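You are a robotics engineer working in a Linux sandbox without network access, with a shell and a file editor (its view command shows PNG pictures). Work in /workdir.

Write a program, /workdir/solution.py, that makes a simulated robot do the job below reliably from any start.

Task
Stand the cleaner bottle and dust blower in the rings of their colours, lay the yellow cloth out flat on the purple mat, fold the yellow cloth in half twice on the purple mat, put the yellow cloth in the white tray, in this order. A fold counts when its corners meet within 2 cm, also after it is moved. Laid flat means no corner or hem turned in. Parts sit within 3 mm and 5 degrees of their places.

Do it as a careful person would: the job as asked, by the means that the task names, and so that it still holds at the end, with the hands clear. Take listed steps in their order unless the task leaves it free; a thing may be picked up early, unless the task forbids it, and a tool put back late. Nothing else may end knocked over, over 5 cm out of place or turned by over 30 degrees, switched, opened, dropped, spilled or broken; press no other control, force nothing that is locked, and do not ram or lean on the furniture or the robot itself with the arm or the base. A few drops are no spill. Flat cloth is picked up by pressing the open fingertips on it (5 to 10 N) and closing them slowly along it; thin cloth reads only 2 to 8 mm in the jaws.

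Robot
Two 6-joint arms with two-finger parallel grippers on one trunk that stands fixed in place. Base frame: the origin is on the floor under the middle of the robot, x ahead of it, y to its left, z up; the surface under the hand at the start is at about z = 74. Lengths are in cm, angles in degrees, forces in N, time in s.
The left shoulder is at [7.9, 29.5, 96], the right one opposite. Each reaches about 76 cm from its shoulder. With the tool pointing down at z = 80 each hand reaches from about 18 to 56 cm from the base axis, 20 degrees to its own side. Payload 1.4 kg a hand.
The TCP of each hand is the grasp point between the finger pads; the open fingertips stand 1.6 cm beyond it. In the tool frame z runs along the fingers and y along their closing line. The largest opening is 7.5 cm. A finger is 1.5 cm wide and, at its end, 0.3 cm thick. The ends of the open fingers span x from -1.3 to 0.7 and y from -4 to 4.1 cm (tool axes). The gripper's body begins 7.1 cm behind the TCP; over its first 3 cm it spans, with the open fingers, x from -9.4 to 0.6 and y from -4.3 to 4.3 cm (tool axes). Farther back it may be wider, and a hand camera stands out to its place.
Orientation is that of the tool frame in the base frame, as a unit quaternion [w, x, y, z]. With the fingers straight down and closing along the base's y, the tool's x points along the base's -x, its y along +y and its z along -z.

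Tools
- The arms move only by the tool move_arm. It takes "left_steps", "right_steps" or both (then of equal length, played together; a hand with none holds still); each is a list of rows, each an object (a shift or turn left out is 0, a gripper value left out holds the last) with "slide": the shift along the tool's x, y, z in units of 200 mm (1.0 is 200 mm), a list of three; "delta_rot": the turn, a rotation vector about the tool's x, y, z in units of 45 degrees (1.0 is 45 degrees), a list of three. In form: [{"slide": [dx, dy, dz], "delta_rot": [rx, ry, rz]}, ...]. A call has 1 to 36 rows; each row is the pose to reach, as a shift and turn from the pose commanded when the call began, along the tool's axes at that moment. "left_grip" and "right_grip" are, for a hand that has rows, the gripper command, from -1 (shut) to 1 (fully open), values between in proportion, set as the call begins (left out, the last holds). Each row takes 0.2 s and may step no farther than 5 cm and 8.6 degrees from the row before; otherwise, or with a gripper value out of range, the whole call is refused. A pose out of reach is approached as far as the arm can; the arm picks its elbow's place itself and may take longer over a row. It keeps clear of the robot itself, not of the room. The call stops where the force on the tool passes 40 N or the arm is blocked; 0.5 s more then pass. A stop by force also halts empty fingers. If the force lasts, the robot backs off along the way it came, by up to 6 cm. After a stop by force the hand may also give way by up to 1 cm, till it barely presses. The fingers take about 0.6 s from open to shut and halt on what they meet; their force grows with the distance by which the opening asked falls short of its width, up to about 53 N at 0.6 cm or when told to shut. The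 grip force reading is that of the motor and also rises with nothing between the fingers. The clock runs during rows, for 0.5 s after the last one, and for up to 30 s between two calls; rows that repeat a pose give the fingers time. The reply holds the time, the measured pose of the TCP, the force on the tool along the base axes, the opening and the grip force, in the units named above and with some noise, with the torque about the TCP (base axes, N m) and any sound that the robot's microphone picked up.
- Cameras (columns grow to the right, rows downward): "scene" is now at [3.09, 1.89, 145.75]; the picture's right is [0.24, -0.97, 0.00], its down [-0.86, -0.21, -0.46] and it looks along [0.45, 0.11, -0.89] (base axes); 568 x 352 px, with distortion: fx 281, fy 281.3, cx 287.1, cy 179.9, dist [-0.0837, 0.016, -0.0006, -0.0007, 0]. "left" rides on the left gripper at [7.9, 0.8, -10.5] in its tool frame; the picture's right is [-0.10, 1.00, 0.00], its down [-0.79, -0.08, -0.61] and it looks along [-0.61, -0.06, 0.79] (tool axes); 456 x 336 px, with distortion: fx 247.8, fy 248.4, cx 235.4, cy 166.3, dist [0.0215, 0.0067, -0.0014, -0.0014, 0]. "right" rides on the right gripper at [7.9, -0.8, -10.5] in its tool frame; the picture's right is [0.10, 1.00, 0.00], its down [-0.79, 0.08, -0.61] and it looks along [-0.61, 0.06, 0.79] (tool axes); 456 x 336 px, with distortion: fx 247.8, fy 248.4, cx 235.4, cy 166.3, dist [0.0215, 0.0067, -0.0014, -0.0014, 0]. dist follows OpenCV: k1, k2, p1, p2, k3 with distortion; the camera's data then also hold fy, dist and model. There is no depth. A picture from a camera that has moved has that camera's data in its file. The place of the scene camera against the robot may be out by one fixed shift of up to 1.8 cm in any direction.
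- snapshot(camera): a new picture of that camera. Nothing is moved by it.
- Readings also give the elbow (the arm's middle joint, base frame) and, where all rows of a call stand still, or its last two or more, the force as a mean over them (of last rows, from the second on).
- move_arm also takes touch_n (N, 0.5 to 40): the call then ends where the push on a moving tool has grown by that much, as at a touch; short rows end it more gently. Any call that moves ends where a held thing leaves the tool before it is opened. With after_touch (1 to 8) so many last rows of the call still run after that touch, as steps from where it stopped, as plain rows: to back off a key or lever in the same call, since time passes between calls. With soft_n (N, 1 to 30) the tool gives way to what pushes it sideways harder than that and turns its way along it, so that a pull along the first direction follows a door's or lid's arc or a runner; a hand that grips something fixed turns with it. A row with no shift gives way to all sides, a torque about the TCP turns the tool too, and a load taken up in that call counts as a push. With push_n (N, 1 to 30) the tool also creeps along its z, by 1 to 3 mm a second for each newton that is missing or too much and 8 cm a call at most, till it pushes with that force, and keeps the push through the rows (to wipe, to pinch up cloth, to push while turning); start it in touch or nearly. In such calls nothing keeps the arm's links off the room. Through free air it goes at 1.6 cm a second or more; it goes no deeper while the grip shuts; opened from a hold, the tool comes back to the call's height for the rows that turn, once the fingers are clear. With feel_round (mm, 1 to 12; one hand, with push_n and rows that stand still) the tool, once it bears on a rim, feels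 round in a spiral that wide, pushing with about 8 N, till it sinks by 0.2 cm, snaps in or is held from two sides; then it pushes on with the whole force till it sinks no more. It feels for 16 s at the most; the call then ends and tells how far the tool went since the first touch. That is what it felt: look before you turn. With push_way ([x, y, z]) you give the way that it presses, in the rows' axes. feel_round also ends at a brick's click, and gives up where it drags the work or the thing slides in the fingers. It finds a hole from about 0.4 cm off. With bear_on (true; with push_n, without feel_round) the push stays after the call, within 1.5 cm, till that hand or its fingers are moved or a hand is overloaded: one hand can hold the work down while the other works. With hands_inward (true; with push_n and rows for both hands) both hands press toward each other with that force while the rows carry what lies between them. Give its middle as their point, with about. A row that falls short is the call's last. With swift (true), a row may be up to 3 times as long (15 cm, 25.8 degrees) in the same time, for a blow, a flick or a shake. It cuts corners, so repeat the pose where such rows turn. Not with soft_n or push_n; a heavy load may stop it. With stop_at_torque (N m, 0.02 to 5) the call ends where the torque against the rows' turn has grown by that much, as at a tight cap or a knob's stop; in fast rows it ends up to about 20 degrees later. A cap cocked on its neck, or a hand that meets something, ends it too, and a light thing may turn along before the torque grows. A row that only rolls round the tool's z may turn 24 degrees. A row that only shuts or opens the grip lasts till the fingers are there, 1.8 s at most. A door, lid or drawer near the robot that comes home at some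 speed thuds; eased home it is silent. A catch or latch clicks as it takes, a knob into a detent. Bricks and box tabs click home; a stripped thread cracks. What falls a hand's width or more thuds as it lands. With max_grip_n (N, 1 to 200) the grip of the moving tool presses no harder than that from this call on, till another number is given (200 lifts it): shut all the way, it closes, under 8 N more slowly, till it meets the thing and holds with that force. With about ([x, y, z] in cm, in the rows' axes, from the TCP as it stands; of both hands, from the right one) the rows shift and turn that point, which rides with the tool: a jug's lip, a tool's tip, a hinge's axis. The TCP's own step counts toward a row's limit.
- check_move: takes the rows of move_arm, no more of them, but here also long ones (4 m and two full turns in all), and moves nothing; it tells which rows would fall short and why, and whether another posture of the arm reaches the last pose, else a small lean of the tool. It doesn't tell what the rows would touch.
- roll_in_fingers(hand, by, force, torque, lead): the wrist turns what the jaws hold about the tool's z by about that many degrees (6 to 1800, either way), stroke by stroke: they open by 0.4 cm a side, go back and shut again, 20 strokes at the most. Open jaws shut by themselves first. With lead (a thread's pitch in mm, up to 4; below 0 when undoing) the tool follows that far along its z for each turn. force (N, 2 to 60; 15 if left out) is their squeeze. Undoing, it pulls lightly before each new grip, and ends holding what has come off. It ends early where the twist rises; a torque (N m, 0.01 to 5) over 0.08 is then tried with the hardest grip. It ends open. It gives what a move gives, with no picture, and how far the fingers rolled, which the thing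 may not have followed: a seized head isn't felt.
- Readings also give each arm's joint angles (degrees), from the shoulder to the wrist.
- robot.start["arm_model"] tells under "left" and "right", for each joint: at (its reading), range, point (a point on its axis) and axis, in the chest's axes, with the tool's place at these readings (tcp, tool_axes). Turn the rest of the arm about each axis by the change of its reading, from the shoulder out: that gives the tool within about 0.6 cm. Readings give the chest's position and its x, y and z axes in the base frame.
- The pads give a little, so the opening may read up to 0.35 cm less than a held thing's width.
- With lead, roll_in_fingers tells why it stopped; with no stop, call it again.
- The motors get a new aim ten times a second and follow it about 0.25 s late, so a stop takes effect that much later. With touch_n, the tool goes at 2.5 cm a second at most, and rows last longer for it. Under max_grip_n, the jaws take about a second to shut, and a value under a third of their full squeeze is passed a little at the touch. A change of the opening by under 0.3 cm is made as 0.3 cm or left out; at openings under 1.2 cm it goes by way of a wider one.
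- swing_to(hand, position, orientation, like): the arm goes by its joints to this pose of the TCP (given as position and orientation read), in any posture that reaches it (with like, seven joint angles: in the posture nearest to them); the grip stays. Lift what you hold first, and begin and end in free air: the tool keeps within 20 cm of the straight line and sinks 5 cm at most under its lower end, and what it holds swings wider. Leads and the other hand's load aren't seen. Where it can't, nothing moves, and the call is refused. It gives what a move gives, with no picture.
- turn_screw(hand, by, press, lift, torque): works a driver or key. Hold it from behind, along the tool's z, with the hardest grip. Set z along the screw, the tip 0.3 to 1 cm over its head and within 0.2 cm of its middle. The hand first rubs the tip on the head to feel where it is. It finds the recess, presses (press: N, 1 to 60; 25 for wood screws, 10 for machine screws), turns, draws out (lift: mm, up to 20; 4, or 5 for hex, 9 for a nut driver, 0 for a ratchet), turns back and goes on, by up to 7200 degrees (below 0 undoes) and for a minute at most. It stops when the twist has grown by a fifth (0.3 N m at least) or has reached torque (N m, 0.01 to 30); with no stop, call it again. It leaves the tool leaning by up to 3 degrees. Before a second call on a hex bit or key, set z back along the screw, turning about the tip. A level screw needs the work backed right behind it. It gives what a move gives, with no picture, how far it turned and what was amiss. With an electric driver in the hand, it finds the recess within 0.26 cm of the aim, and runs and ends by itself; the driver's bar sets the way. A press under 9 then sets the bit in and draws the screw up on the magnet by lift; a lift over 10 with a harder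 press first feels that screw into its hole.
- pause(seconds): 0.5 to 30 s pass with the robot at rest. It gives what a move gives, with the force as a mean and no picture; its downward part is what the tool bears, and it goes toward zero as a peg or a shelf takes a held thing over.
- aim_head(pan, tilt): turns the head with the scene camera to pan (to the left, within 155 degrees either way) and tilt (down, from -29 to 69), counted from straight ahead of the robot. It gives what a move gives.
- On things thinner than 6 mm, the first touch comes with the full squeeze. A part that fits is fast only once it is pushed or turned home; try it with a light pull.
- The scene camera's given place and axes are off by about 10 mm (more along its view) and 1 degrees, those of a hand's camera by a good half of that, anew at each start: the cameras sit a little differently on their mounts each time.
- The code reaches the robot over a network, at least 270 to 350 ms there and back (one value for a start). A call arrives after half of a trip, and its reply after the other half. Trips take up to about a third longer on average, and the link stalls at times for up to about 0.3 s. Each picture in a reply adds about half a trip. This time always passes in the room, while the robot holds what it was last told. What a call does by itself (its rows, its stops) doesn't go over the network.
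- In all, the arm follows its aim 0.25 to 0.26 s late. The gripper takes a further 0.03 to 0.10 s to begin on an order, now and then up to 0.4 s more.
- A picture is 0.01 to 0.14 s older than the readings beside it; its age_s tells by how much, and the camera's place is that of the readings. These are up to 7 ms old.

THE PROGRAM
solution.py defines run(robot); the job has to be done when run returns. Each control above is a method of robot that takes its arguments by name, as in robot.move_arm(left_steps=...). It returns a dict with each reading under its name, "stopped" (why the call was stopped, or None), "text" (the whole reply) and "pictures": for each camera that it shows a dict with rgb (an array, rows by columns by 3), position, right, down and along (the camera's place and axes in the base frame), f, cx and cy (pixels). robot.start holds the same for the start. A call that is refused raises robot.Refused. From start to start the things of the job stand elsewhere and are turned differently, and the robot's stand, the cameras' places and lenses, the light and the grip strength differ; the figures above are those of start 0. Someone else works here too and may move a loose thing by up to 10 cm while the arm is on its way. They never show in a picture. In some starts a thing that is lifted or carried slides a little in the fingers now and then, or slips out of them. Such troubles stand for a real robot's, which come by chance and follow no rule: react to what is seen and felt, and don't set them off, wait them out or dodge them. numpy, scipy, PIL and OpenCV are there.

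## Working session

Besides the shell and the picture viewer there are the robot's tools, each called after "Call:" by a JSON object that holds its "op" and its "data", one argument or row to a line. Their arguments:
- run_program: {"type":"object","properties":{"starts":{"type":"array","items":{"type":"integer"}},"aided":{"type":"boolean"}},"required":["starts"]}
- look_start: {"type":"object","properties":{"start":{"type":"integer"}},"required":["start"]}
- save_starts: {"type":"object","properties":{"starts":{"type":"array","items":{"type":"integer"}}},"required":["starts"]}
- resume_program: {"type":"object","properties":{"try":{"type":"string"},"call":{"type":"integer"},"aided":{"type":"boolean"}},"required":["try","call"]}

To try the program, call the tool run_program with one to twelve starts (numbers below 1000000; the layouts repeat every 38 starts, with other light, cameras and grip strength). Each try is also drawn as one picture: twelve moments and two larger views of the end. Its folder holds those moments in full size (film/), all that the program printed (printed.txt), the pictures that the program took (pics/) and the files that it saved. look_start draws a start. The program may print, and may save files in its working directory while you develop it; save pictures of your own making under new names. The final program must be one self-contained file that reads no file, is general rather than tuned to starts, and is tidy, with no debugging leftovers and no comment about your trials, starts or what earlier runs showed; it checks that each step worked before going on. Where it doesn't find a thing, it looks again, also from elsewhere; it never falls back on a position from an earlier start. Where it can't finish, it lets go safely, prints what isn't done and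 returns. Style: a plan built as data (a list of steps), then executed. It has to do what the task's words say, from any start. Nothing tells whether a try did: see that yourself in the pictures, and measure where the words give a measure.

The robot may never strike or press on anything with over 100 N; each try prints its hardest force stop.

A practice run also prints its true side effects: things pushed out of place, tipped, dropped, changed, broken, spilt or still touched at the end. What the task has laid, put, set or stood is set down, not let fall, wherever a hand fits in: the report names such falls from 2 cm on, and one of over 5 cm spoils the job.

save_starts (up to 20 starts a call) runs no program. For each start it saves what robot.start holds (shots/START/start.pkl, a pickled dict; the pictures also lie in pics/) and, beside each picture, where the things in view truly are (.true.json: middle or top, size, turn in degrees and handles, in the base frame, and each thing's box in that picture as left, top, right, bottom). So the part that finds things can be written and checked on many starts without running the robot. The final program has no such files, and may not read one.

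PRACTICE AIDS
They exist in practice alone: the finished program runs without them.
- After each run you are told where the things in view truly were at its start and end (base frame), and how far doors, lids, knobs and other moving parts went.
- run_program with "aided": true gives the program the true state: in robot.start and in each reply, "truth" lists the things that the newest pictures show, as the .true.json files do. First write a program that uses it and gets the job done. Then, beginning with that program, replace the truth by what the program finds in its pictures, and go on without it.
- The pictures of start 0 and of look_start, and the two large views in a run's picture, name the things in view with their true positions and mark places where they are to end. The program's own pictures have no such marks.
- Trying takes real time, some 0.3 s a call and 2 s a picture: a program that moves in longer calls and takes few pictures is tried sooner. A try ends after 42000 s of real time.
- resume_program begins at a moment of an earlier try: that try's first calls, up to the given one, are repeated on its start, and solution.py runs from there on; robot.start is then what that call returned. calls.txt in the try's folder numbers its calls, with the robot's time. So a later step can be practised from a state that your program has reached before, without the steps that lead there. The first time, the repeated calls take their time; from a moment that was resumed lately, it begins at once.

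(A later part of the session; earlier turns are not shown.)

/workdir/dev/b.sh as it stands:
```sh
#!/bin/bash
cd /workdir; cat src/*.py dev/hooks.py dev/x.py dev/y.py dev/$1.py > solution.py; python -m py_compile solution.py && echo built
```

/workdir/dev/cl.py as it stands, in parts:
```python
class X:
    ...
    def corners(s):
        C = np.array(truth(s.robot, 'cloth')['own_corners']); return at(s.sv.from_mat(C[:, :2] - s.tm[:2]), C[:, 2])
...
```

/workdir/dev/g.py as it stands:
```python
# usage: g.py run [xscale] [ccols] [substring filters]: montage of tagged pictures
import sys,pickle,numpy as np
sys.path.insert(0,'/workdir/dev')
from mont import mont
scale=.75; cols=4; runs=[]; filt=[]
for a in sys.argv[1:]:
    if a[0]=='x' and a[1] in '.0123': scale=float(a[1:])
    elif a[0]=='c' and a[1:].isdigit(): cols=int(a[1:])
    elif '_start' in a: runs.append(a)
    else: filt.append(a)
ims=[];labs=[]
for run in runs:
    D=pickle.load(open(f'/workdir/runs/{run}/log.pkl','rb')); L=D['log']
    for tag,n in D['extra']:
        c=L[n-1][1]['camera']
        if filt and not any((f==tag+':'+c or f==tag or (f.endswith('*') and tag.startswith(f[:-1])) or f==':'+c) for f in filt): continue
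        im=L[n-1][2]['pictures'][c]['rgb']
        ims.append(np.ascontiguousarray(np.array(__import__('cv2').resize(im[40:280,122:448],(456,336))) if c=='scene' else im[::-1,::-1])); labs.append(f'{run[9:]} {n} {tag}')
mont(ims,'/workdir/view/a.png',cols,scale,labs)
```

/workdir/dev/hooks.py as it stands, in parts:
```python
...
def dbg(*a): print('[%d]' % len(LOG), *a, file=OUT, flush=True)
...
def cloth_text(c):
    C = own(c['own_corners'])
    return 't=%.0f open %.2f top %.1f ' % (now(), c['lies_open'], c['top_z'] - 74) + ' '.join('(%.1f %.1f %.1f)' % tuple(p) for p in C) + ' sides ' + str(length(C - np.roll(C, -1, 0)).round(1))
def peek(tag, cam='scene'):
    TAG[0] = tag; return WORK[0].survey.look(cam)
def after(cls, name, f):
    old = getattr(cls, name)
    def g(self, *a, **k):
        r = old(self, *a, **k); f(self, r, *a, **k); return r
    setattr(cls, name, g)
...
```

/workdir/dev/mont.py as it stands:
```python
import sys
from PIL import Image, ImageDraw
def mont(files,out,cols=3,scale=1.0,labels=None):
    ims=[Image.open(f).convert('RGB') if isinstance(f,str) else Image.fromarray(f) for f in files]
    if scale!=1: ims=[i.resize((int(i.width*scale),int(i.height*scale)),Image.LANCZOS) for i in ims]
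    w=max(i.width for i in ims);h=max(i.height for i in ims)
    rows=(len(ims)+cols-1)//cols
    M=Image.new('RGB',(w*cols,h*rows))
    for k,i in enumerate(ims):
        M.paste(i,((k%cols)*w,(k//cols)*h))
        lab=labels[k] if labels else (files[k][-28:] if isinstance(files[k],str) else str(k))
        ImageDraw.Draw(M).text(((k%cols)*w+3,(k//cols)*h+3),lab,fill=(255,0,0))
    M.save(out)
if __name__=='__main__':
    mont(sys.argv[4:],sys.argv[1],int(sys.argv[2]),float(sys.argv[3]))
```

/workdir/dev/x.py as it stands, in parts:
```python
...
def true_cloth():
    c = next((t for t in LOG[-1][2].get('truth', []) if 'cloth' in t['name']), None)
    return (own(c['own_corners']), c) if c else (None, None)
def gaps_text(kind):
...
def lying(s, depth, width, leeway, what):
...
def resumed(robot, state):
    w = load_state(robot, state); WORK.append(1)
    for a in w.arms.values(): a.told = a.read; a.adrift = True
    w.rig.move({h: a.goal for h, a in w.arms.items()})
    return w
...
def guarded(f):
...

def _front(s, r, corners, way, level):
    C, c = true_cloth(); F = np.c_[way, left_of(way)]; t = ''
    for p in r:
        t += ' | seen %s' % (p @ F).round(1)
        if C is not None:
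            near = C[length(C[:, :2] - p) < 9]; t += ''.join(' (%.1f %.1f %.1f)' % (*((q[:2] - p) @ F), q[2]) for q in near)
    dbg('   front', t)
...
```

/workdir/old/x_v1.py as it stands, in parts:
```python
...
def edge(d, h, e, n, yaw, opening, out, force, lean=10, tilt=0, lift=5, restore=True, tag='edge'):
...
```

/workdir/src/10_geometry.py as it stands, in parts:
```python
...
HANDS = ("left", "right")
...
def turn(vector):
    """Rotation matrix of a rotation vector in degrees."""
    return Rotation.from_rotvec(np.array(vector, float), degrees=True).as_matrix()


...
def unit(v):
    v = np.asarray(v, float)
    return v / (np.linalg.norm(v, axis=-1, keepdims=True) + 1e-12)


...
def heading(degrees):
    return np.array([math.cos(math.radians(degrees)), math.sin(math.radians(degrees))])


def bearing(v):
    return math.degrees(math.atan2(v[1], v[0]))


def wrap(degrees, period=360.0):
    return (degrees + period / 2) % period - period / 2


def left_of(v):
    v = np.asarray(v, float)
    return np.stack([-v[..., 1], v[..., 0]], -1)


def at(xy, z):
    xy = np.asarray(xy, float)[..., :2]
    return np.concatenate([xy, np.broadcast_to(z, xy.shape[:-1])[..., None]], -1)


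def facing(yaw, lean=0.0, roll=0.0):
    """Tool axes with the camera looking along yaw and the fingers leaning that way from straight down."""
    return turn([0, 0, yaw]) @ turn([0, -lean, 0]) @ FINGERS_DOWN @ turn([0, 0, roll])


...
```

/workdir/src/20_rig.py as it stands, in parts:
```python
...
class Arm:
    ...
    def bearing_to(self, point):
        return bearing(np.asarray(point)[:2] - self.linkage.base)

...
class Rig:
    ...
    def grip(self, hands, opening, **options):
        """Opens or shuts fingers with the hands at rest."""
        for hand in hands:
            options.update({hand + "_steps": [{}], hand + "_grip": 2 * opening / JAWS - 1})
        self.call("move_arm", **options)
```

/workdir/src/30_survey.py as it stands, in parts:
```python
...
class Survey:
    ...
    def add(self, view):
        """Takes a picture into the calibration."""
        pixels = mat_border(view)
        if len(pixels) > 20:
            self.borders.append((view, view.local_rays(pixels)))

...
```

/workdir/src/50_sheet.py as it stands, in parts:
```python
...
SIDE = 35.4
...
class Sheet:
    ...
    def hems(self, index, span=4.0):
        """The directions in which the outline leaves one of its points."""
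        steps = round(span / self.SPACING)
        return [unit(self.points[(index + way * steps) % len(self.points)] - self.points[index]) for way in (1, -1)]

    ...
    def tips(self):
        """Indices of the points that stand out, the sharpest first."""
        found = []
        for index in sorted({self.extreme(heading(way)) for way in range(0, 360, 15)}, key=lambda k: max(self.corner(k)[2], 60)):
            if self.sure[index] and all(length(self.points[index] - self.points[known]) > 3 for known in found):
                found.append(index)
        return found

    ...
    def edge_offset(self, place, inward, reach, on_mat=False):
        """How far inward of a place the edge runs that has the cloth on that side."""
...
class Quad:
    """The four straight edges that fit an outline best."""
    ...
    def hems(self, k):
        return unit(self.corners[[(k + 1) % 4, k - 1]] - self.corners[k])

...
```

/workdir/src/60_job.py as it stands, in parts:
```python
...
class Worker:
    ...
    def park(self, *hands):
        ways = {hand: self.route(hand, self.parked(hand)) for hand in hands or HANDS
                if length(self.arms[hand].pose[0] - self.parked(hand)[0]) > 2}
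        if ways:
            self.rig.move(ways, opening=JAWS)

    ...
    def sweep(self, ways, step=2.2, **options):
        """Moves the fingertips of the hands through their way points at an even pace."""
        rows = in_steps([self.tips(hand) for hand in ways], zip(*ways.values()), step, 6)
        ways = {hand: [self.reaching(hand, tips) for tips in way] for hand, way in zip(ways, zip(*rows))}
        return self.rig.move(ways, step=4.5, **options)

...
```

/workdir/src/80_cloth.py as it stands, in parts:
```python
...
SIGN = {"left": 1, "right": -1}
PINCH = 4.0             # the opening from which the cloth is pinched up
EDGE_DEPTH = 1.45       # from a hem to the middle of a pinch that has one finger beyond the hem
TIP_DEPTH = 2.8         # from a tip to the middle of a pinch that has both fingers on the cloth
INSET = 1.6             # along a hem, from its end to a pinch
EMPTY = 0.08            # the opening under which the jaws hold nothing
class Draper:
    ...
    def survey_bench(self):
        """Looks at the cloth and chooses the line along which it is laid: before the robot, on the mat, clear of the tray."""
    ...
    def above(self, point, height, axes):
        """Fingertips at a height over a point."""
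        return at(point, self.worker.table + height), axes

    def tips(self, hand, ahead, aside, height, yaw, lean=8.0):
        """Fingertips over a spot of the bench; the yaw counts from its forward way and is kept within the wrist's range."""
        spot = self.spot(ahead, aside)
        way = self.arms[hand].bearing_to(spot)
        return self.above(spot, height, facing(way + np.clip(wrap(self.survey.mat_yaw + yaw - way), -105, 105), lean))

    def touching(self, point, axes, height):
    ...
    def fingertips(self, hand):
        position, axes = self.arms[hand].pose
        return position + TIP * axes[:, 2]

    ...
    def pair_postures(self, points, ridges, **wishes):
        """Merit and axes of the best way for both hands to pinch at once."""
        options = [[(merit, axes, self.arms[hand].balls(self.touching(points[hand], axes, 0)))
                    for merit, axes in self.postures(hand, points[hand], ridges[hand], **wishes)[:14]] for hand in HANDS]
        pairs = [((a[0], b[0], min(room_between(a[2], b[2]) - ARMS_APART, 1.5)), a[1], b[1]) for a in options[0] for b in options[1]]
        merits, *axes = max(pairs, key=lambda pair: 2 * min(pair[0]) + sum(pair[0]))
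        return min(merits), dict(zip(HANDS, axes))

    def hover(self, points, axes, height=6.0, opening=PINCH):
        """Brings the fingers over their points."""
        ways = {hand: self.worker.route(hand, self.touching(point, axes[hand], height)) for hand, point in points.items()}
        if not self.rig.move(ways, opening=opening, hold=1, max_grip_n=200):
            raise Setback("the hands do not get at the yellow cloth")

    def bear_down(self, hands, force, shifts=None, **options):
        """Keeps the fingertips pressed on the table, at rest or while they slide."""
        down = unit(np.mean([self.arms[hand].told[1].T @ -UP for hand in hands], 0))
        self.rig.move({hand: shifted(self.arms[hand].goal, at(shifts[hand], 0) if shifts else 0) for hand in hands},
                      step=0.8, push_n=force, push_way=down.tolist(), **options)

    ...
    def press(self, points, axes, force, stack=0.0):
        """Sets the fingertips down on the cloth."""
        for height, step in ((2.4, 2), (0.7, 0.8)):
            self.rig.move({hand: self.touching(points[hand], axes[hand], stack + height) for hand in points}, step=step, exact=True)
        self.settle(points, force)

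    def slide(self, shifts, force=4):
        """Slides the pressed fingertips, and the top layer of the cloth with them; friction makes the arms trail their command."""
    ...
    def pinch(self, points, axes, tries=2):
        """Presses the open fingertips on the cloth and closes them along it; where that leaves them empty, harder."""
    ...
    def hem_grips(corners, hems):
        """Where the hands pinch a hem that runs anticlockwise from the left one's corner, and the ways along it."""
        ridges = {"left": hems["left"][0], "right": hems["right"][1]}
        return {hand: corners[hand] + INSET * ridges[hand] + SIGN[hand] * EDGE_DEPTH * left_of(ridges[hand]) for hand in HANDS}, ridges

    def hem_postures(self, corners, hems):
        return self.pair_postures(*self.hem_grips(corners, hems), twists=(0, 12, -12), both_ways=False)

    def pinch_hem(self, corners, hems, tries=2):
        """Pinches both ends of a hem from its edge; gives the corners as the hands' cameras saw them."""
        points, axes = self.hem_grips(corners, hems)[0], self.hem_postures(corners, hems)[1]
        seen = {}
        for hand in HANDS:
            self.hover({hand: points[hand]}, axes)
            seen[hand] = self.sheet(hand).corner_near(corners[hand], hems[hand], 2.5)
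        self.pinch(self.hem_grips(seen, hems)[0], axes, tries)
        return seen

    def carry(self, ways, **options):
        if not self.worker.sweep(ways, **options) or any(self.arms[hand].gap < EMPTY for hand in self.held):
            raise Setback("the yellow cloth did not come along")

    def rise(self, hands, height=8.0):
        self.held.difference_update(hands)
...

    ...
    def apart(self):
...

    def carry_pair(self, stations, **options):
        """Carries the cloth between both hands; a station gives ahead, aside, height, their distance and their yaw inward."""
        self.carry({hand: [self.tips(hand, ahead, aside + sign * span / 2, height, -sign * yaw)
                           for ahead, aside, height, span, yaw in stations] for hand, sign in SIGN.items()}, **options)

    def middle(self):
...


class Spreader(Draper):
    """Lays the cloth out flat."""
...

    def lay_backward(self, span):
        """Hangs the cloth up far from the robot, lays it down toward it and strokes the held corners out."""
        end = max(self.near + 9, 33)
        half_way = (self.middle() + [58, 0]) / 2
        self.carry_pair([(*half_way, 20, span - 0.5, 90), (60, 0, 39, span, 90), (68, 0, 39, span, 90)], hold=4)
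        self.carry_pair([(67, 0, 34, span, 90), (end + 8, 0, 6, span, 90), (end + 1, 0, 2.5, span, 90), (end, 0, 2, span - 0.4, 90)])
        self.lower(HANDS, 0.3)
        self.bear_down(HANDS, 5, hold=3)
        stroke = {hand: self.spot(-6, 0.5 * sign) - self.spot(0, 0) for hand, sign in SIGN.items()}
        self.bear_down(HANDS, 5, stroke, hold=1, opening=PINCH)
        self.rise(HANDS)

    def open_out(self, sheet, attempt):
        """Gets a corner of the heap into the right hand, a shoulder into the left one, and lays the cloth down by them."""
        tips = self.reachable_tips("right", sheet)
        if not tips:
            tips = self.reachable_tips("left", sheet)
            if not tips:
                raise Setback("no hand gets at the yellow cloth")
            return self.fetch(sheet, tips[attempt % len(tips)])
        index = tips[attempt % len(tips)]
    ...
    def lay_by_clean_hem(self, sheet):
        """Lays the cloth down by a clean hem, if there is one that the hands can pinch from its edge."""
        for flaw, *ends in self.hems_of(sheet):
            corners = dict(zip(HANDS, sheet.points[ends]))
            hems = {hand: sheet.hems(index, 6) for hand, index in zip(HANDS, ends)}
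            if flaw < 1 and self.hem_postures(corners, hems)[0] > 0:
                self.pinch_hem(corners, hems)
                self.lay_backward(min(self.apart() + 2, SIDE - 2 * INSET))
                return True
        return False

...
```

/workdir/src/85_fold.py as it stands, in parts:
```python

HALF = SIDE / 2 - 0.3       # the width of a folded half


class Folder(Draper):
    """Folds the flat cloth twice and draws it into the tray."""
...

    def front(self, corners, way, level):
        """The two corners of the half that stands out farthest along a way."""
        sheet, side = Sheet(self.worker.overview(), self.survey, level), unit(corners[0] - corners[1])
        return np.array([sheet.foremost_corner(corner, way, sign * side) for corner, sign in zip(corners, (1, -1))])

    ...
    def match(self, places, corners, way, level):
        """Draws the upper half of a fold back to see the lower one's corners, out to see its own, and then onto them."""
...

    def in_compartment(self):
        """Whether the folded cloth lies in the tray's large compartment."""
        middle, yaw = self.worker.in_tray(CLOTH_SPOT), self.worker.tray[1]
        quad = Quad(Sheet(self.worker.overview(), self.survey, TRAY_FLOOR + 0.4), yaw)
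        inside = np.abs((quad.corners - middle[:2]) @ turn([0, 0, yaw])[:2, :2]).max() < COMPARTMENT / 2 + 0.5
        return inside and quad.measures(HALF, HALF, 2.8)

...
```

```bash
cd /workdir && python -c "
import pickle
D=pickle.load(open('runs/074_start0/log.pkl','rb'))
for l in D['log'][::-1]:
    c=[t for t in l[2].get('truth',[]) if 'cloth' in t['name']]
    if c: print(c); break
"; cat runs/074_start0/dbg.txt | cut -c1-220 | tail -42; python dev/g.py 074_start0 x.7 c6 | tail -1
```

```text
[{'name': 'yellow cloth', 'centre': [43.8, 8.0, 74.7], 'corners': [[53.5, 14.9, 75.3], [37.1, 18.6, 74.9], [34.7, -1.6, 74.4], [50.9, -1.8, 75.4]], 'top_z': 77.0, 'own_corners': [[36.4, 1.5, 74.1], [34.8, 0.0, 74.1], [34.7, -1.6, 74.4], [35.0, 2.1, 75.1]], 'lies_open': 0.27}]
[56]    draw 6 [[-0.1, 0.5], [-0.2, 0.6]]
[66]   <front> t=523 open 0.51 top 1.5 (31.7 21.1 0.3) (31.8 20.2 0.1) (35.2 -15.3 0.1) (33.1 -14.4 0.5) sides [ 0.9 35.6  2.3 35.4]
[66]    front  | seen [-31.8 -20.8] (-0.1 0.0 0.3) (-0.2 0.9 0.1) | seen [-32.9  14.8] (-2.1 0.8 0.1) (-0.0 -0.2 0.5)
[66]    draw 13 [[-2.1, 0.4], [-2.2, 0.6]]
[77]   <survey_bench> t=543 open 0.51 top 1.5 (34.0 21.2 0.2) (31.8 20.2 0.1) (35.2 -15.3 0.1) (35.0 -14.4 0.9) sides [ 2.5 35.6  1.2 35.6]
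[77] max 2.46  L 2.46 (2.2 1.1 0.1) R 1.22 (-0.2 0.9 0.8)
[77] -- fold_across () t=543
[78]   <folded> t=543 open 0.51 top 1.5 (34.0 21.2 0.2) (31.8 20.2 0.1) (35.2 -15.3 0.1) (35.0 -14.4 0.9) sides [ 2.5 35.6  1.2 35.6]
[78]    lying folded sides [17.5 35.5 18.2 36.2] ragged 0.6 blunt 0.9 mid [42.2 -0.6] yaw 6
[85]    pinched left [49.9 -0. ] yaw 5 lean 8 gap 0.26
[87]   <carry> t=565 open 0.44 top 6.5 (36.4 19.1 0.3) (33.9 18.6 0.1) (37.4 -13.7 0.2) (37.5 -12.3 0.9) sides [ 2.6 32.5  1.6 31.4]
[97]    pinched left [42.9 -0.5] yaw 5 lean 8 gap 0.34
[99]   <carry> t=590 open 0.08 top 24.0 (39.7 -10.0 5.1) (39.5 -12.5 3.1) (39.4 -12.6 3.0) (39.9 -13.5 5.2) sides [3.2 0.2 2.4 3.5]
[101]   <carry> t=596 open 0.24 top 4.8 (36.8 -2.5 0.1) (35.9 -3.9 0.3) (35.7 -4.8 0.6) (35.8 -2.9 1.2) sides [1.7 1.  2.  1.5]
[105]   <folded_twice> t=604 open 0.26 top 2.8 (36.8 -2.5 0.1) (35.9 -3.9 0.3) (35.7 -4.9 0.5) (35.8 -2.9 1.1) sides [1.7 1.  2.1 1.5]
[105]    lying folded twice sides [18.1 17.7 17.8 20. ] ragged 1.3 blunt 1.8 mid [43.8  1.6] yaw 7
[105] == rough2 max 2.67 (-0.2 0.7 1.1) (-0.4 -1.3 0.5) (-0.2 -0.3 0.3) (0.8 1.0 0.1)
[106]   <front> t=604 open 0.26 top 2.8 (36.8 -2.5 0.1) (35.9 -3.9 0.3) (35.7 -4.9 0.5) (35.8 -2.9 1.1) sides [1.7 1.  2.1 1.5]
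[106]    front  | seen [ 8.6 35.1] (-2.3 1.2 0.1) (-1.0 0.2 0.3) (-0.0 -0.1 0.5) (-2.0 0.2 1.1) | seen [ 8.2 52.4]
[106]    draw 13 [[-3.0, -0.0], [-3.0, -0.0]]
[117]   <front> t=629 open 0.26 top 3.1 (36.0 -0.2 0.1) (34.9 -1.5 0.4) (34.6 -1.7 0.8) (35.0 0.5 1.2) sides [1.7 0.5 2.3 1.6]
[117]    front  | seen [ 5.5 34.6] (-1.5 1.2 0.1) (-0.4 0.0 0.4) (-0.2 -0.3 0.8) (-2.4 0.3 1.2) | seen [ 6.6 51.7]
[117]    draw 13 [[-3.1, -0.0], [-1.7, -0.0]]
[127]   <front> t=651 open 0.26 top 3.5 (36.0 -0.2 0.1) (34.6 -0.8 0.4) (34.1 -0.4 0.9) (34.5 2.9 1.0) sides [1.6 0.8 3.3 3.6]
[127]    front  | seen [ 4.7 34.1] (-0.7 1.7 0.1) (-0.3 0.3 0.4) (-0.8 -0.2 0.9) (-4.0 0.6 1.0) | seen [ 5.8 50.8]
[127]    draw 6 [[4.2, -0.0], [4.3, -0.0]]
[138]   <front> t=675 open 0.26 top 2.6 (36.0 -0.2 0.1) (34.8 -2.4 0.2) (35.2 -4.5 0.1) (35.1 -1.6 1.0) sides [2.5 2.1 3.  1.9]
[138]    front  | seen [ 8.2 34.5] (-4.2 1.3 0.1) (-2.2 -0.1 0.2) (-0.1 0.0 0.1) (-3.0 0.3 1.0) | seen [ 8.  51.5]
[138]    draw 6 [[-1.5, -0.4], [-0.2, -0.7]]
[148]   <front> t=696 open 0.27 top 2.6 (36.0 -0.2 0.1) (34.8 -2.4 0.2) (35.1 -4.5 0.1) (35.1 -1.1 1.1) sides [2.5 2.1 3.5 1.6]
[148]    front  | seen [ 8.2 34.5] (-4.2 1.3 0.1) (-2.2 -0.1 0.2) (-0.1 -0.1 0.1) (-3.4 0.3 1.1) | seen [ 7.9 51.3]
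[148]    draw 6 [[-1.5, -0.4], [-0.0, -0.5]]
[159]   <front> t=719 open 0.27 top 2.6 (35.9 -0.2 0.1) (34.6 -2.2 0.2) (34.7 -4.0 0.4) (34.6 -0.5 1.0) sides [2.4 1.8 3.6 1.6]
[159]    front  | seen [ 7.7 34.2] (-3.8 1.5 0.1) (-2.0 0.0 0.2) (-0.2 -0.1 0.4) (-3.6 0.2 1.0) | seen [ 7.8 50.8]
[159]    draw 13 [[-3.0, -0.1], [-1.9, 0.0]]
[169]   <folded_twice> t=741 open 0.27 top 3.0 (35.2 1.4 0.1) (33.6 -0.1 0.1) (33.5 -1.7 0.4) (33.8 2.0 1.1) sides [2.2 1.6 3.8 1.8]
[169]    lying folded twice sides [18.  17.7 18.2 21.5] ragged 1.4 blunt 2.0 mid [43.   3.9] yaw -4
[169] == FOLD2 max 3.78 (-0.2 1.6 1.1) (-0.5 -2.1 0.4) (-0.4 -0.5 0.1) (1.2 1.0 0.1)
[169]   !! SETBACK the yellow cloth does not lie folded twice on the mat lying<lying<fold_across<g
[169] TROUBLE the yellow cloth does not lie folded twice on the mat
[170]   <trouble> t=741 open 0.27 top 3.0 (35.2 1.4 0.1) (33.6 -0.1 0.1) (33.5 -1.7 0.4) (33.8 2.0 1.1) sides [2.2 1.6 3.8 1.8]
[170] == END t=741
```

View /workdir/view/a.png

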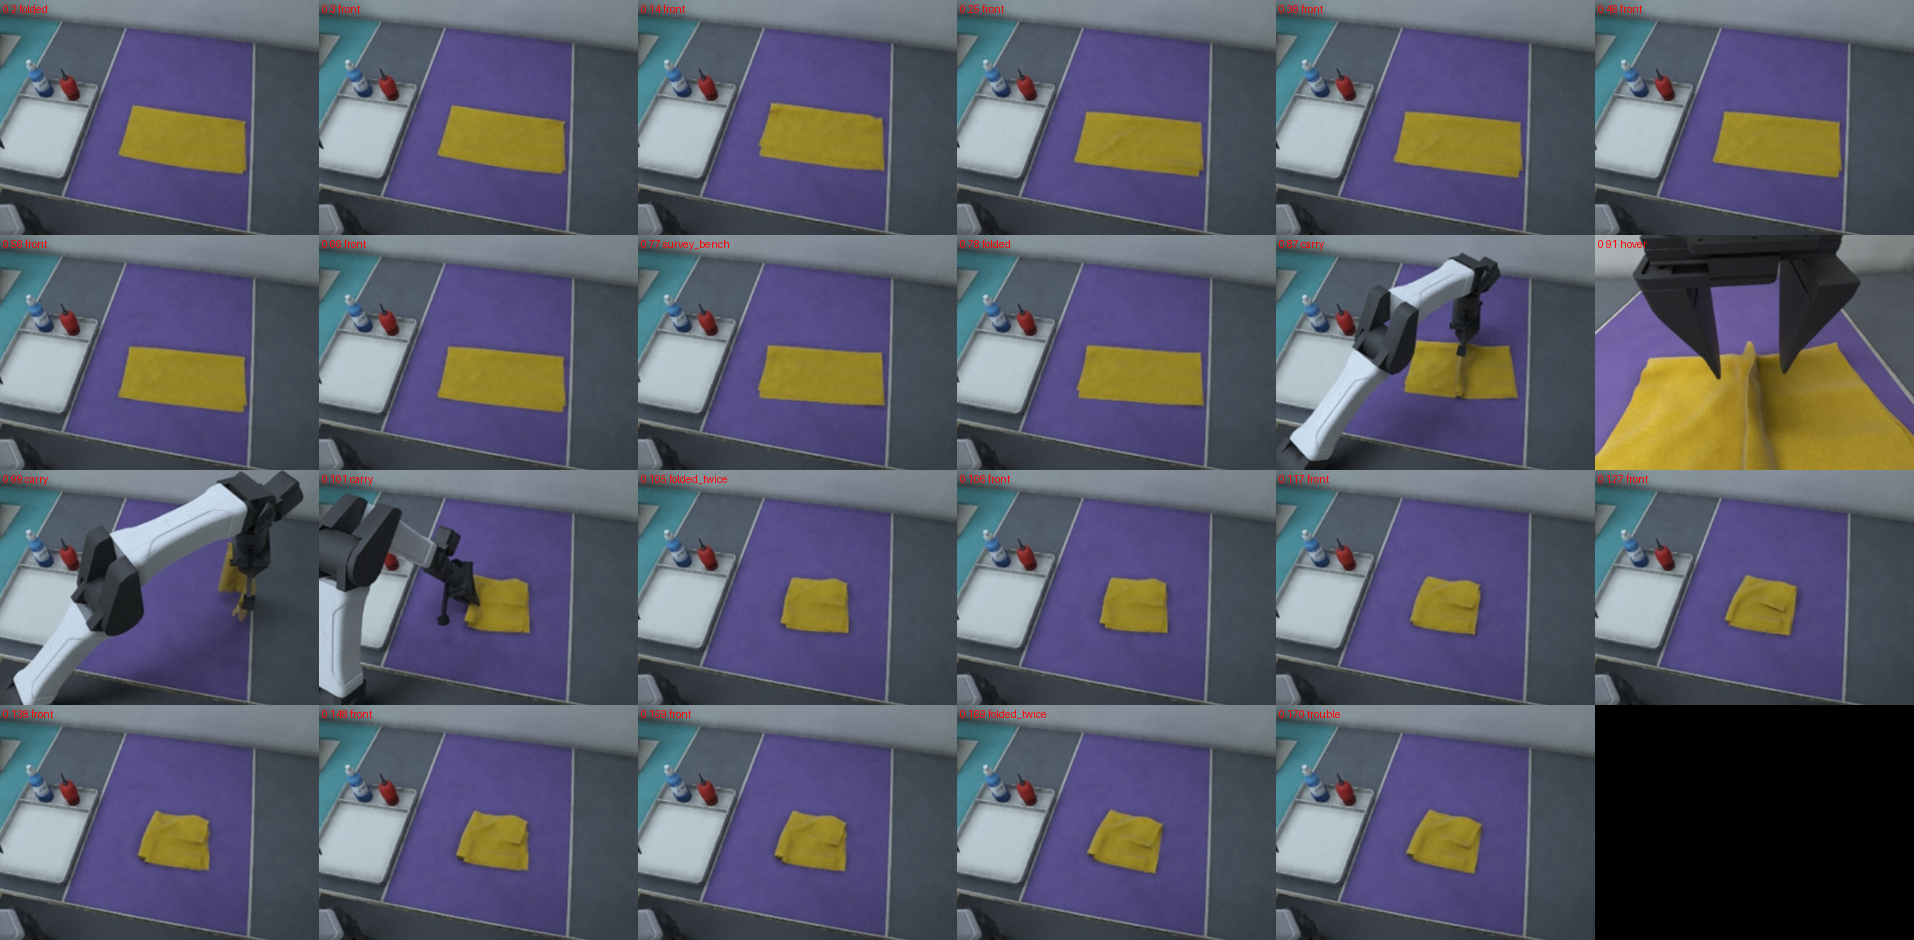

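```bash
cd /workdir && ls dev/e3*.py dev/e4*.py | tr '\n' ' '; cat dev/e31.py | cut -c1-220; grep -v "^\[[0-9]*\]    margin" runs/053_start8/dbg.txt | cut -c1-190 | head -50; python dev/g.py 053_start8 x.6 c7 :scene | tail -1
```

```text
dev/e3.py dev/e30.py dev/e31.py dev/e32.py dev/e33.py dev/e34.py dev/e35.py dev/e36.py dev/e37.py dev/e38.py dev/e39.py dev/e4.py dev/e40.py dev/e41.py dev/e42.py dev/e43.py dev/e44.py dev/e45.py def edge_pinch(d, h, place, along, gather, beyond=0.8, force=6, lean=8, **kw):
    "along: way the hand faces"
    inward = SIGN[h] * left_of(along); axes = facing(bearing(along), lean); opening = gather + beyond
    mid = lambda p: p + (gather - opening / 2) * inward
    d.worker.travel(h, d.touching(mid(place), axes, 5), opening=opening, hold=1, max_grip_n=200)
    place = place + d.sheet(h).edge_offset(place, inward, 2.5) * inward
    for height, step in ((2.0, 2), (0.7, 0.8)): d.rig.move({h: d.touching(mid(place), axes, height)}, step=step, exact=True)
    d.settle([h], force); p, a = d.arms[h].pose
    dbg('  landed off %.2f h %.2f gap %.2f' % (((p + TIP * a[:, 2])[:2] - mid(place)) @ inward, d.height(h), d.arms[h].gap))
    peek('down%.1f' % gather, h)
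    d.bear_down([h], force, hold=7, opening=0, **kw); g0 = d.arms[h].gap
    d.worker.sweep({h: [d.above(d.place_of(h), 2, axes), d.above(d.place_of(h) + 2 * inward, 7, axes)]}, step=1.5)
    peek('up%.1f' % gather, h); dbg('gather', gather, h, 'gap', g0, d.arms[h].gap)
    d.worker.sweep({h: [d.above(place + 0.2 * inward, 1.5, axes)]}); d.lower([h], 0.0); d.rig.grip([h], 3); d.rise([h], 6); peek('after%.1f' % gather, h)
def go(robot):
    w = resumed(robot, '052_start8/stood'); d = Spreader(w); sheet = d.survey_bench(); q = Quad(sheet, 0); dbg(q.corners)
    for h, k, gs in (('left', 3, (1.0, 1.5, 2.0)), ('right', 0, (1.25, 1.75, 2.5))):
        along = q.hems(k)[0 if h == 'left' else 1]
        for i, g in enumerate(gs):
            edge_pinch(d, h, q.corners[k] + (1.6 + 6 * i) * along, along, g)
        w.park(); peek('done')
run = guarded(go)
[2]   <survey_bench> t=315 open 0.83 top 2.9 (36.6 24.5 0.7) (33.4 -11.1 0.1) (65.7 -9.4 0.9) (64.7 20.5 0.1) sides [35.7 32.4 29.9 28.4]
[2] [[ 33.02 -11.94]
 [ 62.57 -10.89]
 [ 70.28  19.49]
 [ 35.59  24.56]]
[8]   landed off 0.31 h 0.19 gap 1.81
[12] gather 1.0 left gap 0.0 0.0
[23]   landed off 0.08 h 0.23 gap 2.29
[27] gather 1.5 left gap 0.0 0.0
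[38]   landed off 0.10 h 0.22 gap 2.68
[42] gather 2.0 left gap 0.0 0.0
[49]   <done> t=384 open 0.82 top 2.9 (36.9 24.4 1.0) (33.3 -10.7 0.1) (65.7 -9.4 0.9) (64.7 20.5 0.1) sides [35.2 32.5 29.9 28.1]
[55]   landed off 0.07 h -0.03 gap 2.07
[59] gather 1.25 right gap 0.0 0.0
[70]   landed off 0.05 h 0.11 gap 2.49
[74] gather 1.75 right gap 0.03 0.01
[85]   landed off -0.05 h 0.19 gap 3.31
[89] gather 2.5 right gap 0.0 0.0
[96]   <done> t=452 open 0.83 top 2.9 (36.1 23.7 1.0) (32.4 -10.0 0.1) (65.7 -10.0 0.4) (64.9 20.5 0.1) sides [34.  33.3 30.5 28.9]
[96] == END t=452
```

View /workdir/view/a.png

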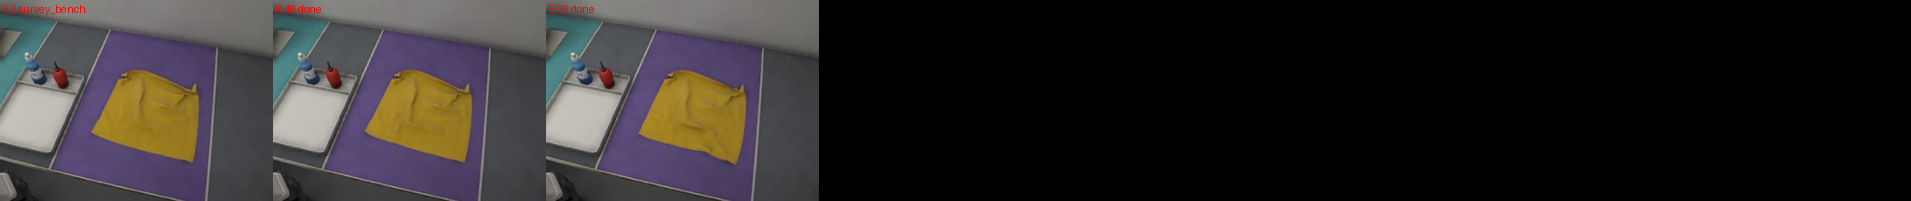

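```bash
cd /workdir && cat > dev/e46.py <<'EOF'
def relay(d, inset, depth, tilt, back, tag, opening=4.0, stroke=4, end=34):
    w = d.worker; q = Quad(d.survey_bench(), 0); u = unit(q.corners[3] - q.corners[0]); v = -left_of(u)
    C = {'left': q.corners[3], 'right': q.corners[0]}
    points = {h: C[h] - s * inset * u + depth * v for h, s in SIGN.items()}
    axes = {h: facing(bearing(-s * u), 8) for h, s in SIGN.items()}
    d.hover(points, axes, 4, opening); d.pinch(points, axes); span = d.apart()
    def st(*S): return {h: [(d.tips(h, x, s * (span + e) / 2, z, -90 * s)[0], turn([0, t, 0]) @ d.tips(h, x, s * span / 2, z, -90 * s)[1]) for x, z, e, t in S] for h, s in SIGN.items()}
    x0 = d.middle()[0]
    d.carry(st(((x0 + 58) / 2, 20, 0, 0), (60, 37, 0.3, 0), (68, 37, 0.3, 0)), hold=4); peek(tag, 'left'); peek(tag)
    d.carry(st((67, 32, 0.3, 0), (end + 7, 7, 0.3, tilt), (end, 3.5, 0.3, tilt))); peek(tag, 'left'); peek(tag, 'right')
    d.carry(st((end + back, 1.0, 0, tilt), (end + back + 0.3, 0.6, 0, 0)), step=0.8, exact=True); peek(tag, 'left'); peek(tag, 'right')
    d.bear_down(HANDS, 5, hold=3)
    d.bear_down(HANDS, 5, hold=5, opening=opening + 0.6)
    if stroke: d.slide({h: np.array([-stroke - back, 0.6 * s]) for h, s in SIGN.items()})
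    d.rise(HANDS, 6); peek(tag, 'left'); peek(tag, 'right'); w.park(); peek(tag); dbg('>>', tag, inset, depth, tilt, back, cloth_text(true_cloth()[1]))
def go(robot):
    w = resumed(robot, '052_start8/stood'); d = Spreader(w)
    relay(d, 5.5, 4, 30, 1, 'a')
    relay(d, 7, 5, 0, 2.5, 'b')
    relay(d, 4, 5.5, 30, 2, 'c')
run = guarded(go)
EOF
dev/b.sh e46
```

```text
built
```

Call:
{"op": "resume_program", "data": {
  "try": "052_start8",
  "call": 163,
  "aided": true
}}

```text
start 8: the program ran to its end; ended at 484 s after 79 calls; force stops 0; side effects: none; picture: runs/075_start8/film.png
truly, at the start (base frame, cm): blue screen cleaner bottle middle [37.3, 6.0, 81.2], turned -162.0 degrees; red dust blower middle [41.3, 19.5, 80.4], turned -7.0 degrees; yellow cloth middle [39.0, -26.7, 75.8], its own corners [[33.2, -24.3, 74.1], [33.0, -34.9, 74.1], [47.1, -24.6, 74.1], [37.1, -18.3, 74.4]], 30% lying open; purple mat top [54.6, 8.6, 74.0], turned -90.0 degrees; white tray top [36.8, 46.9, 74.4], turned -90.0 degrees; white tray middle [40.6, 46.9, 75.8], turned -90.0 degrees
truly, at the end (base frame, cm): blue screen cleaner bottle middle [52.8, 51.9, 81.6], turned -101.0 degrees; red dust blower middle [52.9, 41.8, 80.8], turned 23.0 degrees; yellow cloth middle [41.4, 4.8, 74.3], its own corners [[23.2, 20.5, 75.1], [26.0, -10.9, 74.1], [59.4, -12.2, 74.5], [57.7, 23.4, 74.3]], 92% lying open; purple mat top [54.6, 8.6, 74.0], turned -90.0 degrees; white tray top [36.8, 46.9, 74.4], turned -90.0 degrees; white tray middle [40.6, 46.9, 75.8], turned -90.0 degrees; red-taped hard disk middle [37.6, 74.8, 79.6], turned -90.0 degrees
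```

```bash
cd /workdir && grep -v "^\[[0-9]*\]   <[abc]>" runs/075_start8/dbg.txt | cut -c1-190; python dev/g.py 075_start8 x.46 c9 a b c
```

```text
[2]   <survey_bench> t=315 open 0.83 top 2.9 (36.6 24.5 0.7) (33.4 -11.1 0.1) (65.7 -9.4 0.9) (64.7 20.5 0.1) sides [35.7 32.4 29.9 28.4]
[9]    pinched left [38.9 14.9] yaw -94 lean 8 gap 0.24 right [ 37.5 -10.6] yaw 86 lean 8 gap 0.20
[27] >> a 5.5 4 30 1 t=370 open 0.99 top 1.0 (27.3 22.5 0.9) (25.5 -12.4 0.1) (60.8 -14.0 0.6) (62.5 21.2 0.3) sides [34.9 35.4 35.2 35.2]
[28]   <survey_bench> t=370 open 0.99 top 1.0 (27.3 22.5 0.9) (25.5 -12.4 0.1) (60.8 -14.0 0.6) (62.5 21.2 0.3) sides [34.9 35.4 35.2 35.2]
[35]    pinched left [32.  11.5] yaw -93 lean 8 gap 0.23 right [31.2 -9.9] yaw 87 lean 8 gap 0.18
[53] >> b 7 5 0 2.5 t=426 open 0.96 top 1.7 (25.2 21.2 0.5) (31.2 -10.0 0.4) (62.5 -12.0 0.6) (60.5 22.7 0.4) sides [31.8 31.3 34.8 35.4]
[54]   <survey_bench> t=426 open 0.96 top 1.7 (25.2 21.2 0.5) (31.2 -10.0 0.4) (62.5 -12.0 0.6) (60.5 22.7 0.4) sides [31.8 31.3 34.8 35.4]
[61]    pinched left [31.1 13.8] yaw -86 lean 8 gap 0.20 right [ 33.2 -13.6] yaw 94 lean 8 gap 0.20
[79] >> c 4 5.5 30 2 t=484 open 0.92 top 2.4 (24.4 20.5 1.1) (26.8 -11.0 0.1) (60.2 -12.7 0.5) (58.9 22.9 0.3) sides [31.5 33.4 35.6 34.6]
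[79] == END t=484
```

View /workdir/view/a.png

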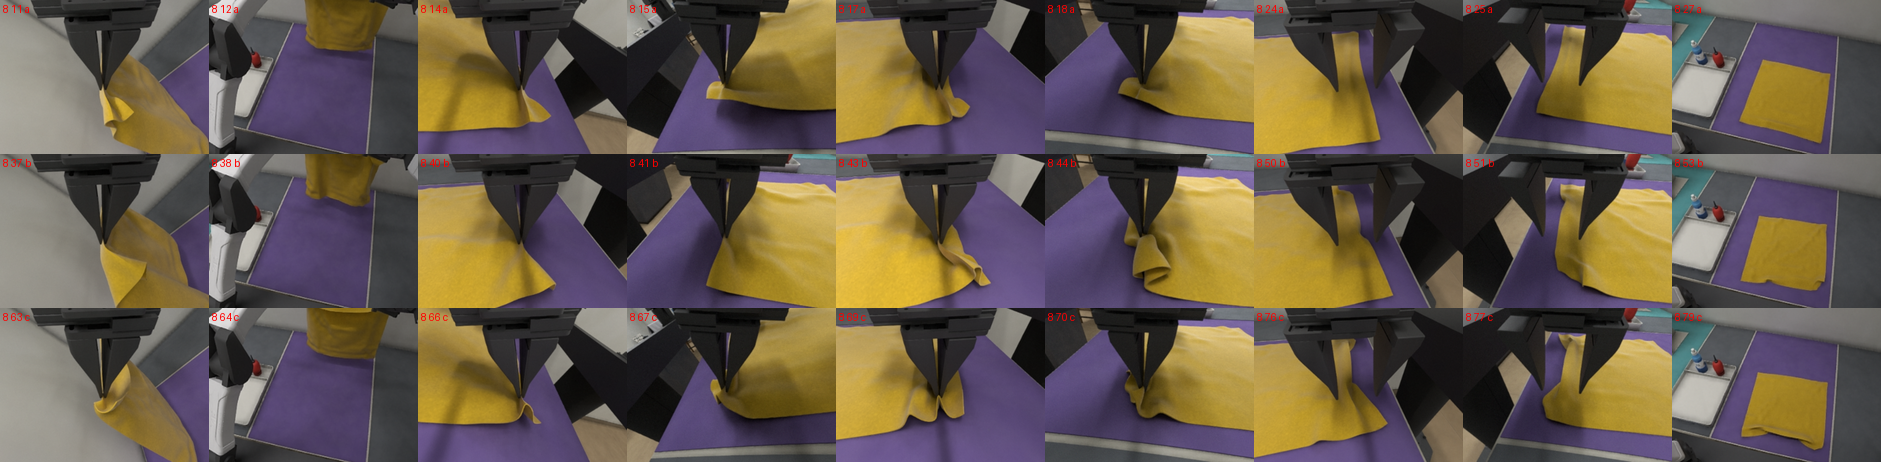

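```bash
cd /workdir && mkdir -p old/v3 && cp src/*.py old/v3/ && python - <<'EOF'
import re
p='src/80_cloth.py'; s=open(p).read()
s=s.replace('''EDGE_DEPTH = 1.45       # from a hem to the middle of a pinch that has one finger beyond the hem
''','''EDGE_DEPTH = 1.45       # from an edge to the middle of a pinch that has one finger beyond it
HEM_DEPTH = 3.7         # from a hem to the middle of a pinch that has both fingers on the cloth
''').replace('INSET = 1.6             # along a hem, from its end to a pinch','INSET = 5.3             # along a hem, from its end to a pinch, so that the corner gets no crease')
s=s.replace('SIGN[hand] * EDGE_DEPTH * left_of(ridges[hand])','SIGN[hand] * HEM_DEPTH * left_of(ridges[hand])')
s=s.replace('''    def tips(self, hand, ahead, aside, height, yaw, lean=8.0):
        """Fingertips over a spot of the bench; the yaw counts from its forward way and is kept within the wrist's range."""
        spot = self.spot(ahead, aside)
        way = self.arms[hand].bearing_to(spot)
        return self.above(spot, height, facing(way + np.clip(wrap(self.survey.mat_yaw + yaw - way), -105, 105), lean))
''','''    def tips(self, hand, ahead, aside, height, yaw, tilt=0.0):
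        """Fingertips over a spot of the bench, tilted toward the robot; the yaw counts from its forward way, as far as the wrist turns."""
        spot = self.spot(ahead, aside)
        way = self.arms[hand].bearing_to(spot)
        axes = facing(way + np.clip(wrap(self.survey.mat_yaw + yaw - way), -105, 105), 8)
        return self.above(spot, height, turn(at(heading(self.survey.mat_yaw + 90), 0) * tilt) @ axes)
''')
s=s.replace('''        """Carries the cloth between both hands; a station gives ahead, aside, height, their distance and their yaw inward."""
        self.carry({hand: [self.tips(hand, ahead, aside + sign * span / 2, height, -sign * yaw)
                           for ahead, aside, height, span, yaw in stations] for hand, sign in SIGN.items()}, **options)
''','''        """Carries the cloth between both hands; a station gives ahead, aside, height, their distance, their yaw inward and maybe a tilt."""
        self.carry({hand: [self.tips(hand, ahead, aside + sign * span / 2, height, -sign * yaw, *tilt)
                           for ahead, aside, height, span, yaw, *tilt in stations] for hand, sign in SIGN.items()}, **options)
''')
a=s.index('    def lay_backward'); b=s.index('    def open_out')
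s=s[:a]+'''    def lay_backward(self, span):
        """Hangs the cloth up far from the robot, lays it down toward it with the held hem tilted ahead, and strokes that out."""
        end = max(self.near + 11, 35.5)
        half_way = (self.middle() + [58, 0]) / 2
        self.carry_pair([(*half_way, 20, span - 0.3, 90), (60, 0, 37, span, 90), (68, 0, 37, span, 90)], hold=4)
        self.carry_pair([(67, 0, 32, span, 90), (end + 7, 0, 7, span, 90, 30), (end, 0, 3.5, span, 90, 30)])
        self.carry_pair([(end + 1, 0, 1, span - 0.3, 90, 30), (end + 1.3, 0, 0.6, span - 0.3, 90)], step=0.8, exact=True)
        self.bear_down(HANDS, 5, hold=3)
        self.bear_down(HANDS, 5, hold=5, opening=PINCH + 0.6)
        self.slide({hand: self.spot(-4.5, 0.6 * sign) - self.spot(0, 0) for hand, sign in SIGN.items()})
        self.rise(HANDS)

'''+s[b:]
s=s.replace("self.lay_backward(min(self.apart() + 2, SIDE - 2 * INSET))","self.lay_backward(min(self.apart() + 1.5, SIDE - 2 * INSET + 0.3))")
s=s.replace('if there is one that the hands can pinch from its edge.','if there is one that the hands get at.').replace('"""Pinches both ends of a hem from its edge; gives the corners as the hands\' cameras saw them."""','"""Pinches a hem near both ends."""')
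a=s.index('    def pinch_hem'); b=s.index('    def carry(')
s=s[:a]+s[b:]
s=s.replace('''            if flaw < 1 and self.hem_postures(corners, hems)[0] > 0:
                self.pinch_hem(corners, hems)
''','''            if flaw >= 1:
                break
            points, ridges = self.hem_grips(corners, hems)
            merit, axes = self.pair_postures(points, ridges, twists=(0, 12, -12), both_ways=False)
            if merit > 0:
                self.hover(points, axes, 4)
                self.pinch(points, axes)
''')
a=s.index('    def hem_postures'); b=s.index('    def carry(')
s=s[:a]+s[b:]
s=s.replace("hems = {hand: sheet.hems(index, 6) for hand, index in zip(HANDS, ends)}","hems = {hand: sheet.hems(index, 8) for hand, index in zip(HANDS, ends)}")
open(p,'w').write(s)

p='src/85_fold.py'; s=open(p).read()
a=s.index('    def front'); b=s.index('    def in_compartment')
s=s[:a]+'''    def match(self, quad):
        """Draws the overhanging upper half back, watching both ends of its hem, till the lower hem shows there."""
        way = quad.ahead
        ends = {hand: quad.corners[k] - 3 * SIGN[hand] * quad.left for hand, k in (("left", 3), ("right", 0))}
        points = {hand: ends[hand] + 13.5 * way - 2 * sign * quad.left for hand, sign in SIGN.items()}
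        axes = {hand: facing(bearing(-sign * quad.left), 8) for hand, sign in SIGN.items()}
        self.hover(points, axes, 3.5, opening=0)
        self.press(points, axes, 4, 0.3)
        trace, past = {hand: [] for hand in HANDS}, {}
        for _ in range(16):
            sheet = self.sheet(height=0.3)
            for hand in HANDS:
                trace[hand].append((self.fingertips(hand)[:2] @ way, sheet.edge_offset(ends[hand], way, 8)))
                drawn, followed = (trace[hand] - np.array(trace[hand][0])).T
                lag = drawn - followed
                past[hand] = lag[-1] - (np.median(lag[followed < followed[-1] - 0.4]) if followed[-1] > 0.6 else 0)
            dbg('   pull', *['%s %.2f %.2f past %.2f' % (h, *(trace[h][-1] - np.array(trace[h][0])), past[h]) for h in HANDS], gaps_text(1))
            if min(past.values()) > 0.5:
                break
            self.bear_down(HANDS, 4, {hand: 0.6 * way * (past[hand] <= 0.5) for hand in HANDS}, hold=1)
        self.slide({hand: -past[hand] * way for hand in HANDS})
        self.rise(HANDS, 5)

    def fold_away(self):
        """Lifts the cloth by its middle line and lays it down away from the robot, its free hems trailing."""
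        quad = self.lying(SIDE, SIDE, 1.6, "flat")
        points = {"left": quad.corners[2:].mean(0) - 1.5 * quad.left, "right": quad.corners[:2].mean(0) + 1.5 * quad.left}
        points = {hand: point + OVERHANG / 2 * quad.ahead for hand, point in points.items()}
        axes = {hand: facing(bearing(-sign * quad.left), 8) for hand, sign in SIGN.items()}
        self.hover(points, axes, 4)
        self.pinch(points, axes)
        span, (ahead, aside), end = self.apart(), self.middle(), 50
        self.carry_pair([(ahead, aside, 10, span, 90), ((ahead + end - 22) / 2, 0, 21.5, span + 0.2, 90),
                         (end - 24, 0, 21.5, span + 0.2, 90)], step=2, hold=2)
        self.carry_pair([(end - 22, 0, 17, span + 0.2, 90), (end - 9, 0, 5, span + 0.2, 90), (end - 1, 0, 2, span + 0.2, 90),
                         (end, 0, 1.5, span, 90)], step=1.6, hold=1)
        self.rig.grip(HANDS, 3)
        self.rise(HANDS)
        self.match(self.lying(HALF + OVERHANG / 2, SIDE, 3.5, "folded"))
        self.lying(HALF, SIDE, 1.7, "folded")

    def fold_across(self):
        """Raises a ridge across the strip from its folded edge, lifts the strip by it and lays it down toward the tray."""
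        quad = self.lying(HALF, SIDE, 1.7, "folded")
        spine, axes = quad.corners[1:3].mean(0), facing(bearing(quad.ahead), 8)
        inward = unit(quad.corners[[0, 3]].mean(0) - spine)
        self.hover({"left": spine + 1.2 * inward}, {"left": axes}, 4)
        self.pinch({"left": spine + 1.2 * inward}, {"left": axes})
        self.carry({"left": [self.above(spine + far * inward, height, axes) for far, height in ((1.2, 8), (1.2, 5))]}, step=1.5)
        self.rig.grip(["left"], 4.5)
        self.rise(["left"], 5)
        middle = spine + 8.2 * inward
        self.hover({"left": middle}, {"left": axes}, 9, opening=5)
        self.worker.sweep({"left": [self.above(middle, 1.6, axes)]}, step=1.5, exact=True)
        self.rig.grip(["left"], 0)
        self.held.add("left")
        end = middle + 7 * quad.left

        def station(short, height, roll):
            return self.above(end - short * quad.left, height, turn(at(quad.ahead, 0) * roll) @ axes)

        self.carry({"left": [station(7, 10, 0), station(13.5, 20, 0), station(22, 20, 0)]}, step=2, hold=2)
        self.carry({"left": [station(20, 15.5, -12), station(9, 5, -35), station(1, 2, -35), station(0, 1.2, -35)]}, step=1.6, hold=1)
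        self.rig.grip(["left"], 3)
        self.held.clear()
        self.worker.sweep({"left": [station(-4, 4, -35), station(-6, 10, 0)]})
        self.lying(HALF, HALF, 2.2, "folded twice")

'''+s[b:]
s=s.replace("HALF = SIDE / 2 - 0.3       # the width of a folded half\n","HALF = SIDE / 2 - 0.3       # the width of a folded half\nOVERHANG = 2.6              # how far the upper half of the first fold is laid beyond the lower one, to be drawn back\n")
open(p,'w').write(s)
p='dev/x.py'; s=open(p).read()
s=s[:s.index('def _front')]
open(p,'w').write(s)
EOF
cat > dev/e47.py <<'EOF'
after(Draper, 'carry', lambda s, r, *a, **k: (peek('carry'), dbg('   carried', gaps_text(2))))
after(Draper, 'hover', lambda s, r, h, *a, **k: peek('hover', 'left') if k.get('opening') == 5 else 0)
def go(robot):
    w = resumed(robot, '018_start0/stood'); d = Folder(w)
    d.fold_away(); d.fold_across()
run = guarded(go)
EOF
dev/b.sh e47
```

```text
built
```

Call:
{"op": "resume_program", "data": {
  "try": "025_start0",
  "call": 169,
  "aided": true
}}

```text
start 0: the program ran to its end; ended at 483 s after 75 calls; force stops 0; side effects: none; picture: runs/076_start0/film.png
truly, at the start (base frame, cm): blue screen cleaner bottle middle [42.9, 16.1, 81.2], turned -69.0 degrees; red dust blower middle [60.9, 7.5, 80.4], turned 2.0 degrees; yellow cloth middle [43.9, -23.8, 75.8], its own corners [[37.6, -19.3, 74.1], [36.0, -30.8, 74.1], [51.3, -24.1, 74.1], [43.5, -15.6, 74.5]], 25% lying open; purple mat top [54.6, 8.6, 74.0], turned -90.0 degrees; white tray top [36.8, 46.9, 74.4], turned -90.0 degrees; white tray middle [40.6, 46.9, 75.8], turned -90.0 degrees
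truly, at the end (base frame, cm): blue screen cleaner bottle middle [53.0, 51.9, 81.6], turned -22.0 degrees; red dust blower middle [53.1, 42.1, 80.8], turned 39.0 degrees; yellow cloth middle [45.6, 4.1, 75.2], its own corners [[40.0, -3.3, 74.1], [36.7, -2.4, 76.7], [41.4, -7.5, 74.2], [41.3, -5.2, 75.4]], 26% lying open; purple mat top [54.6, 8.6, 74.0], turned -90.0 degrees; white tray top [36.8, 46.9, 74.4], turned -90.0 degrees; white tray middle [40.6, 46.9, 75.8], turned -90.0 degrees
```

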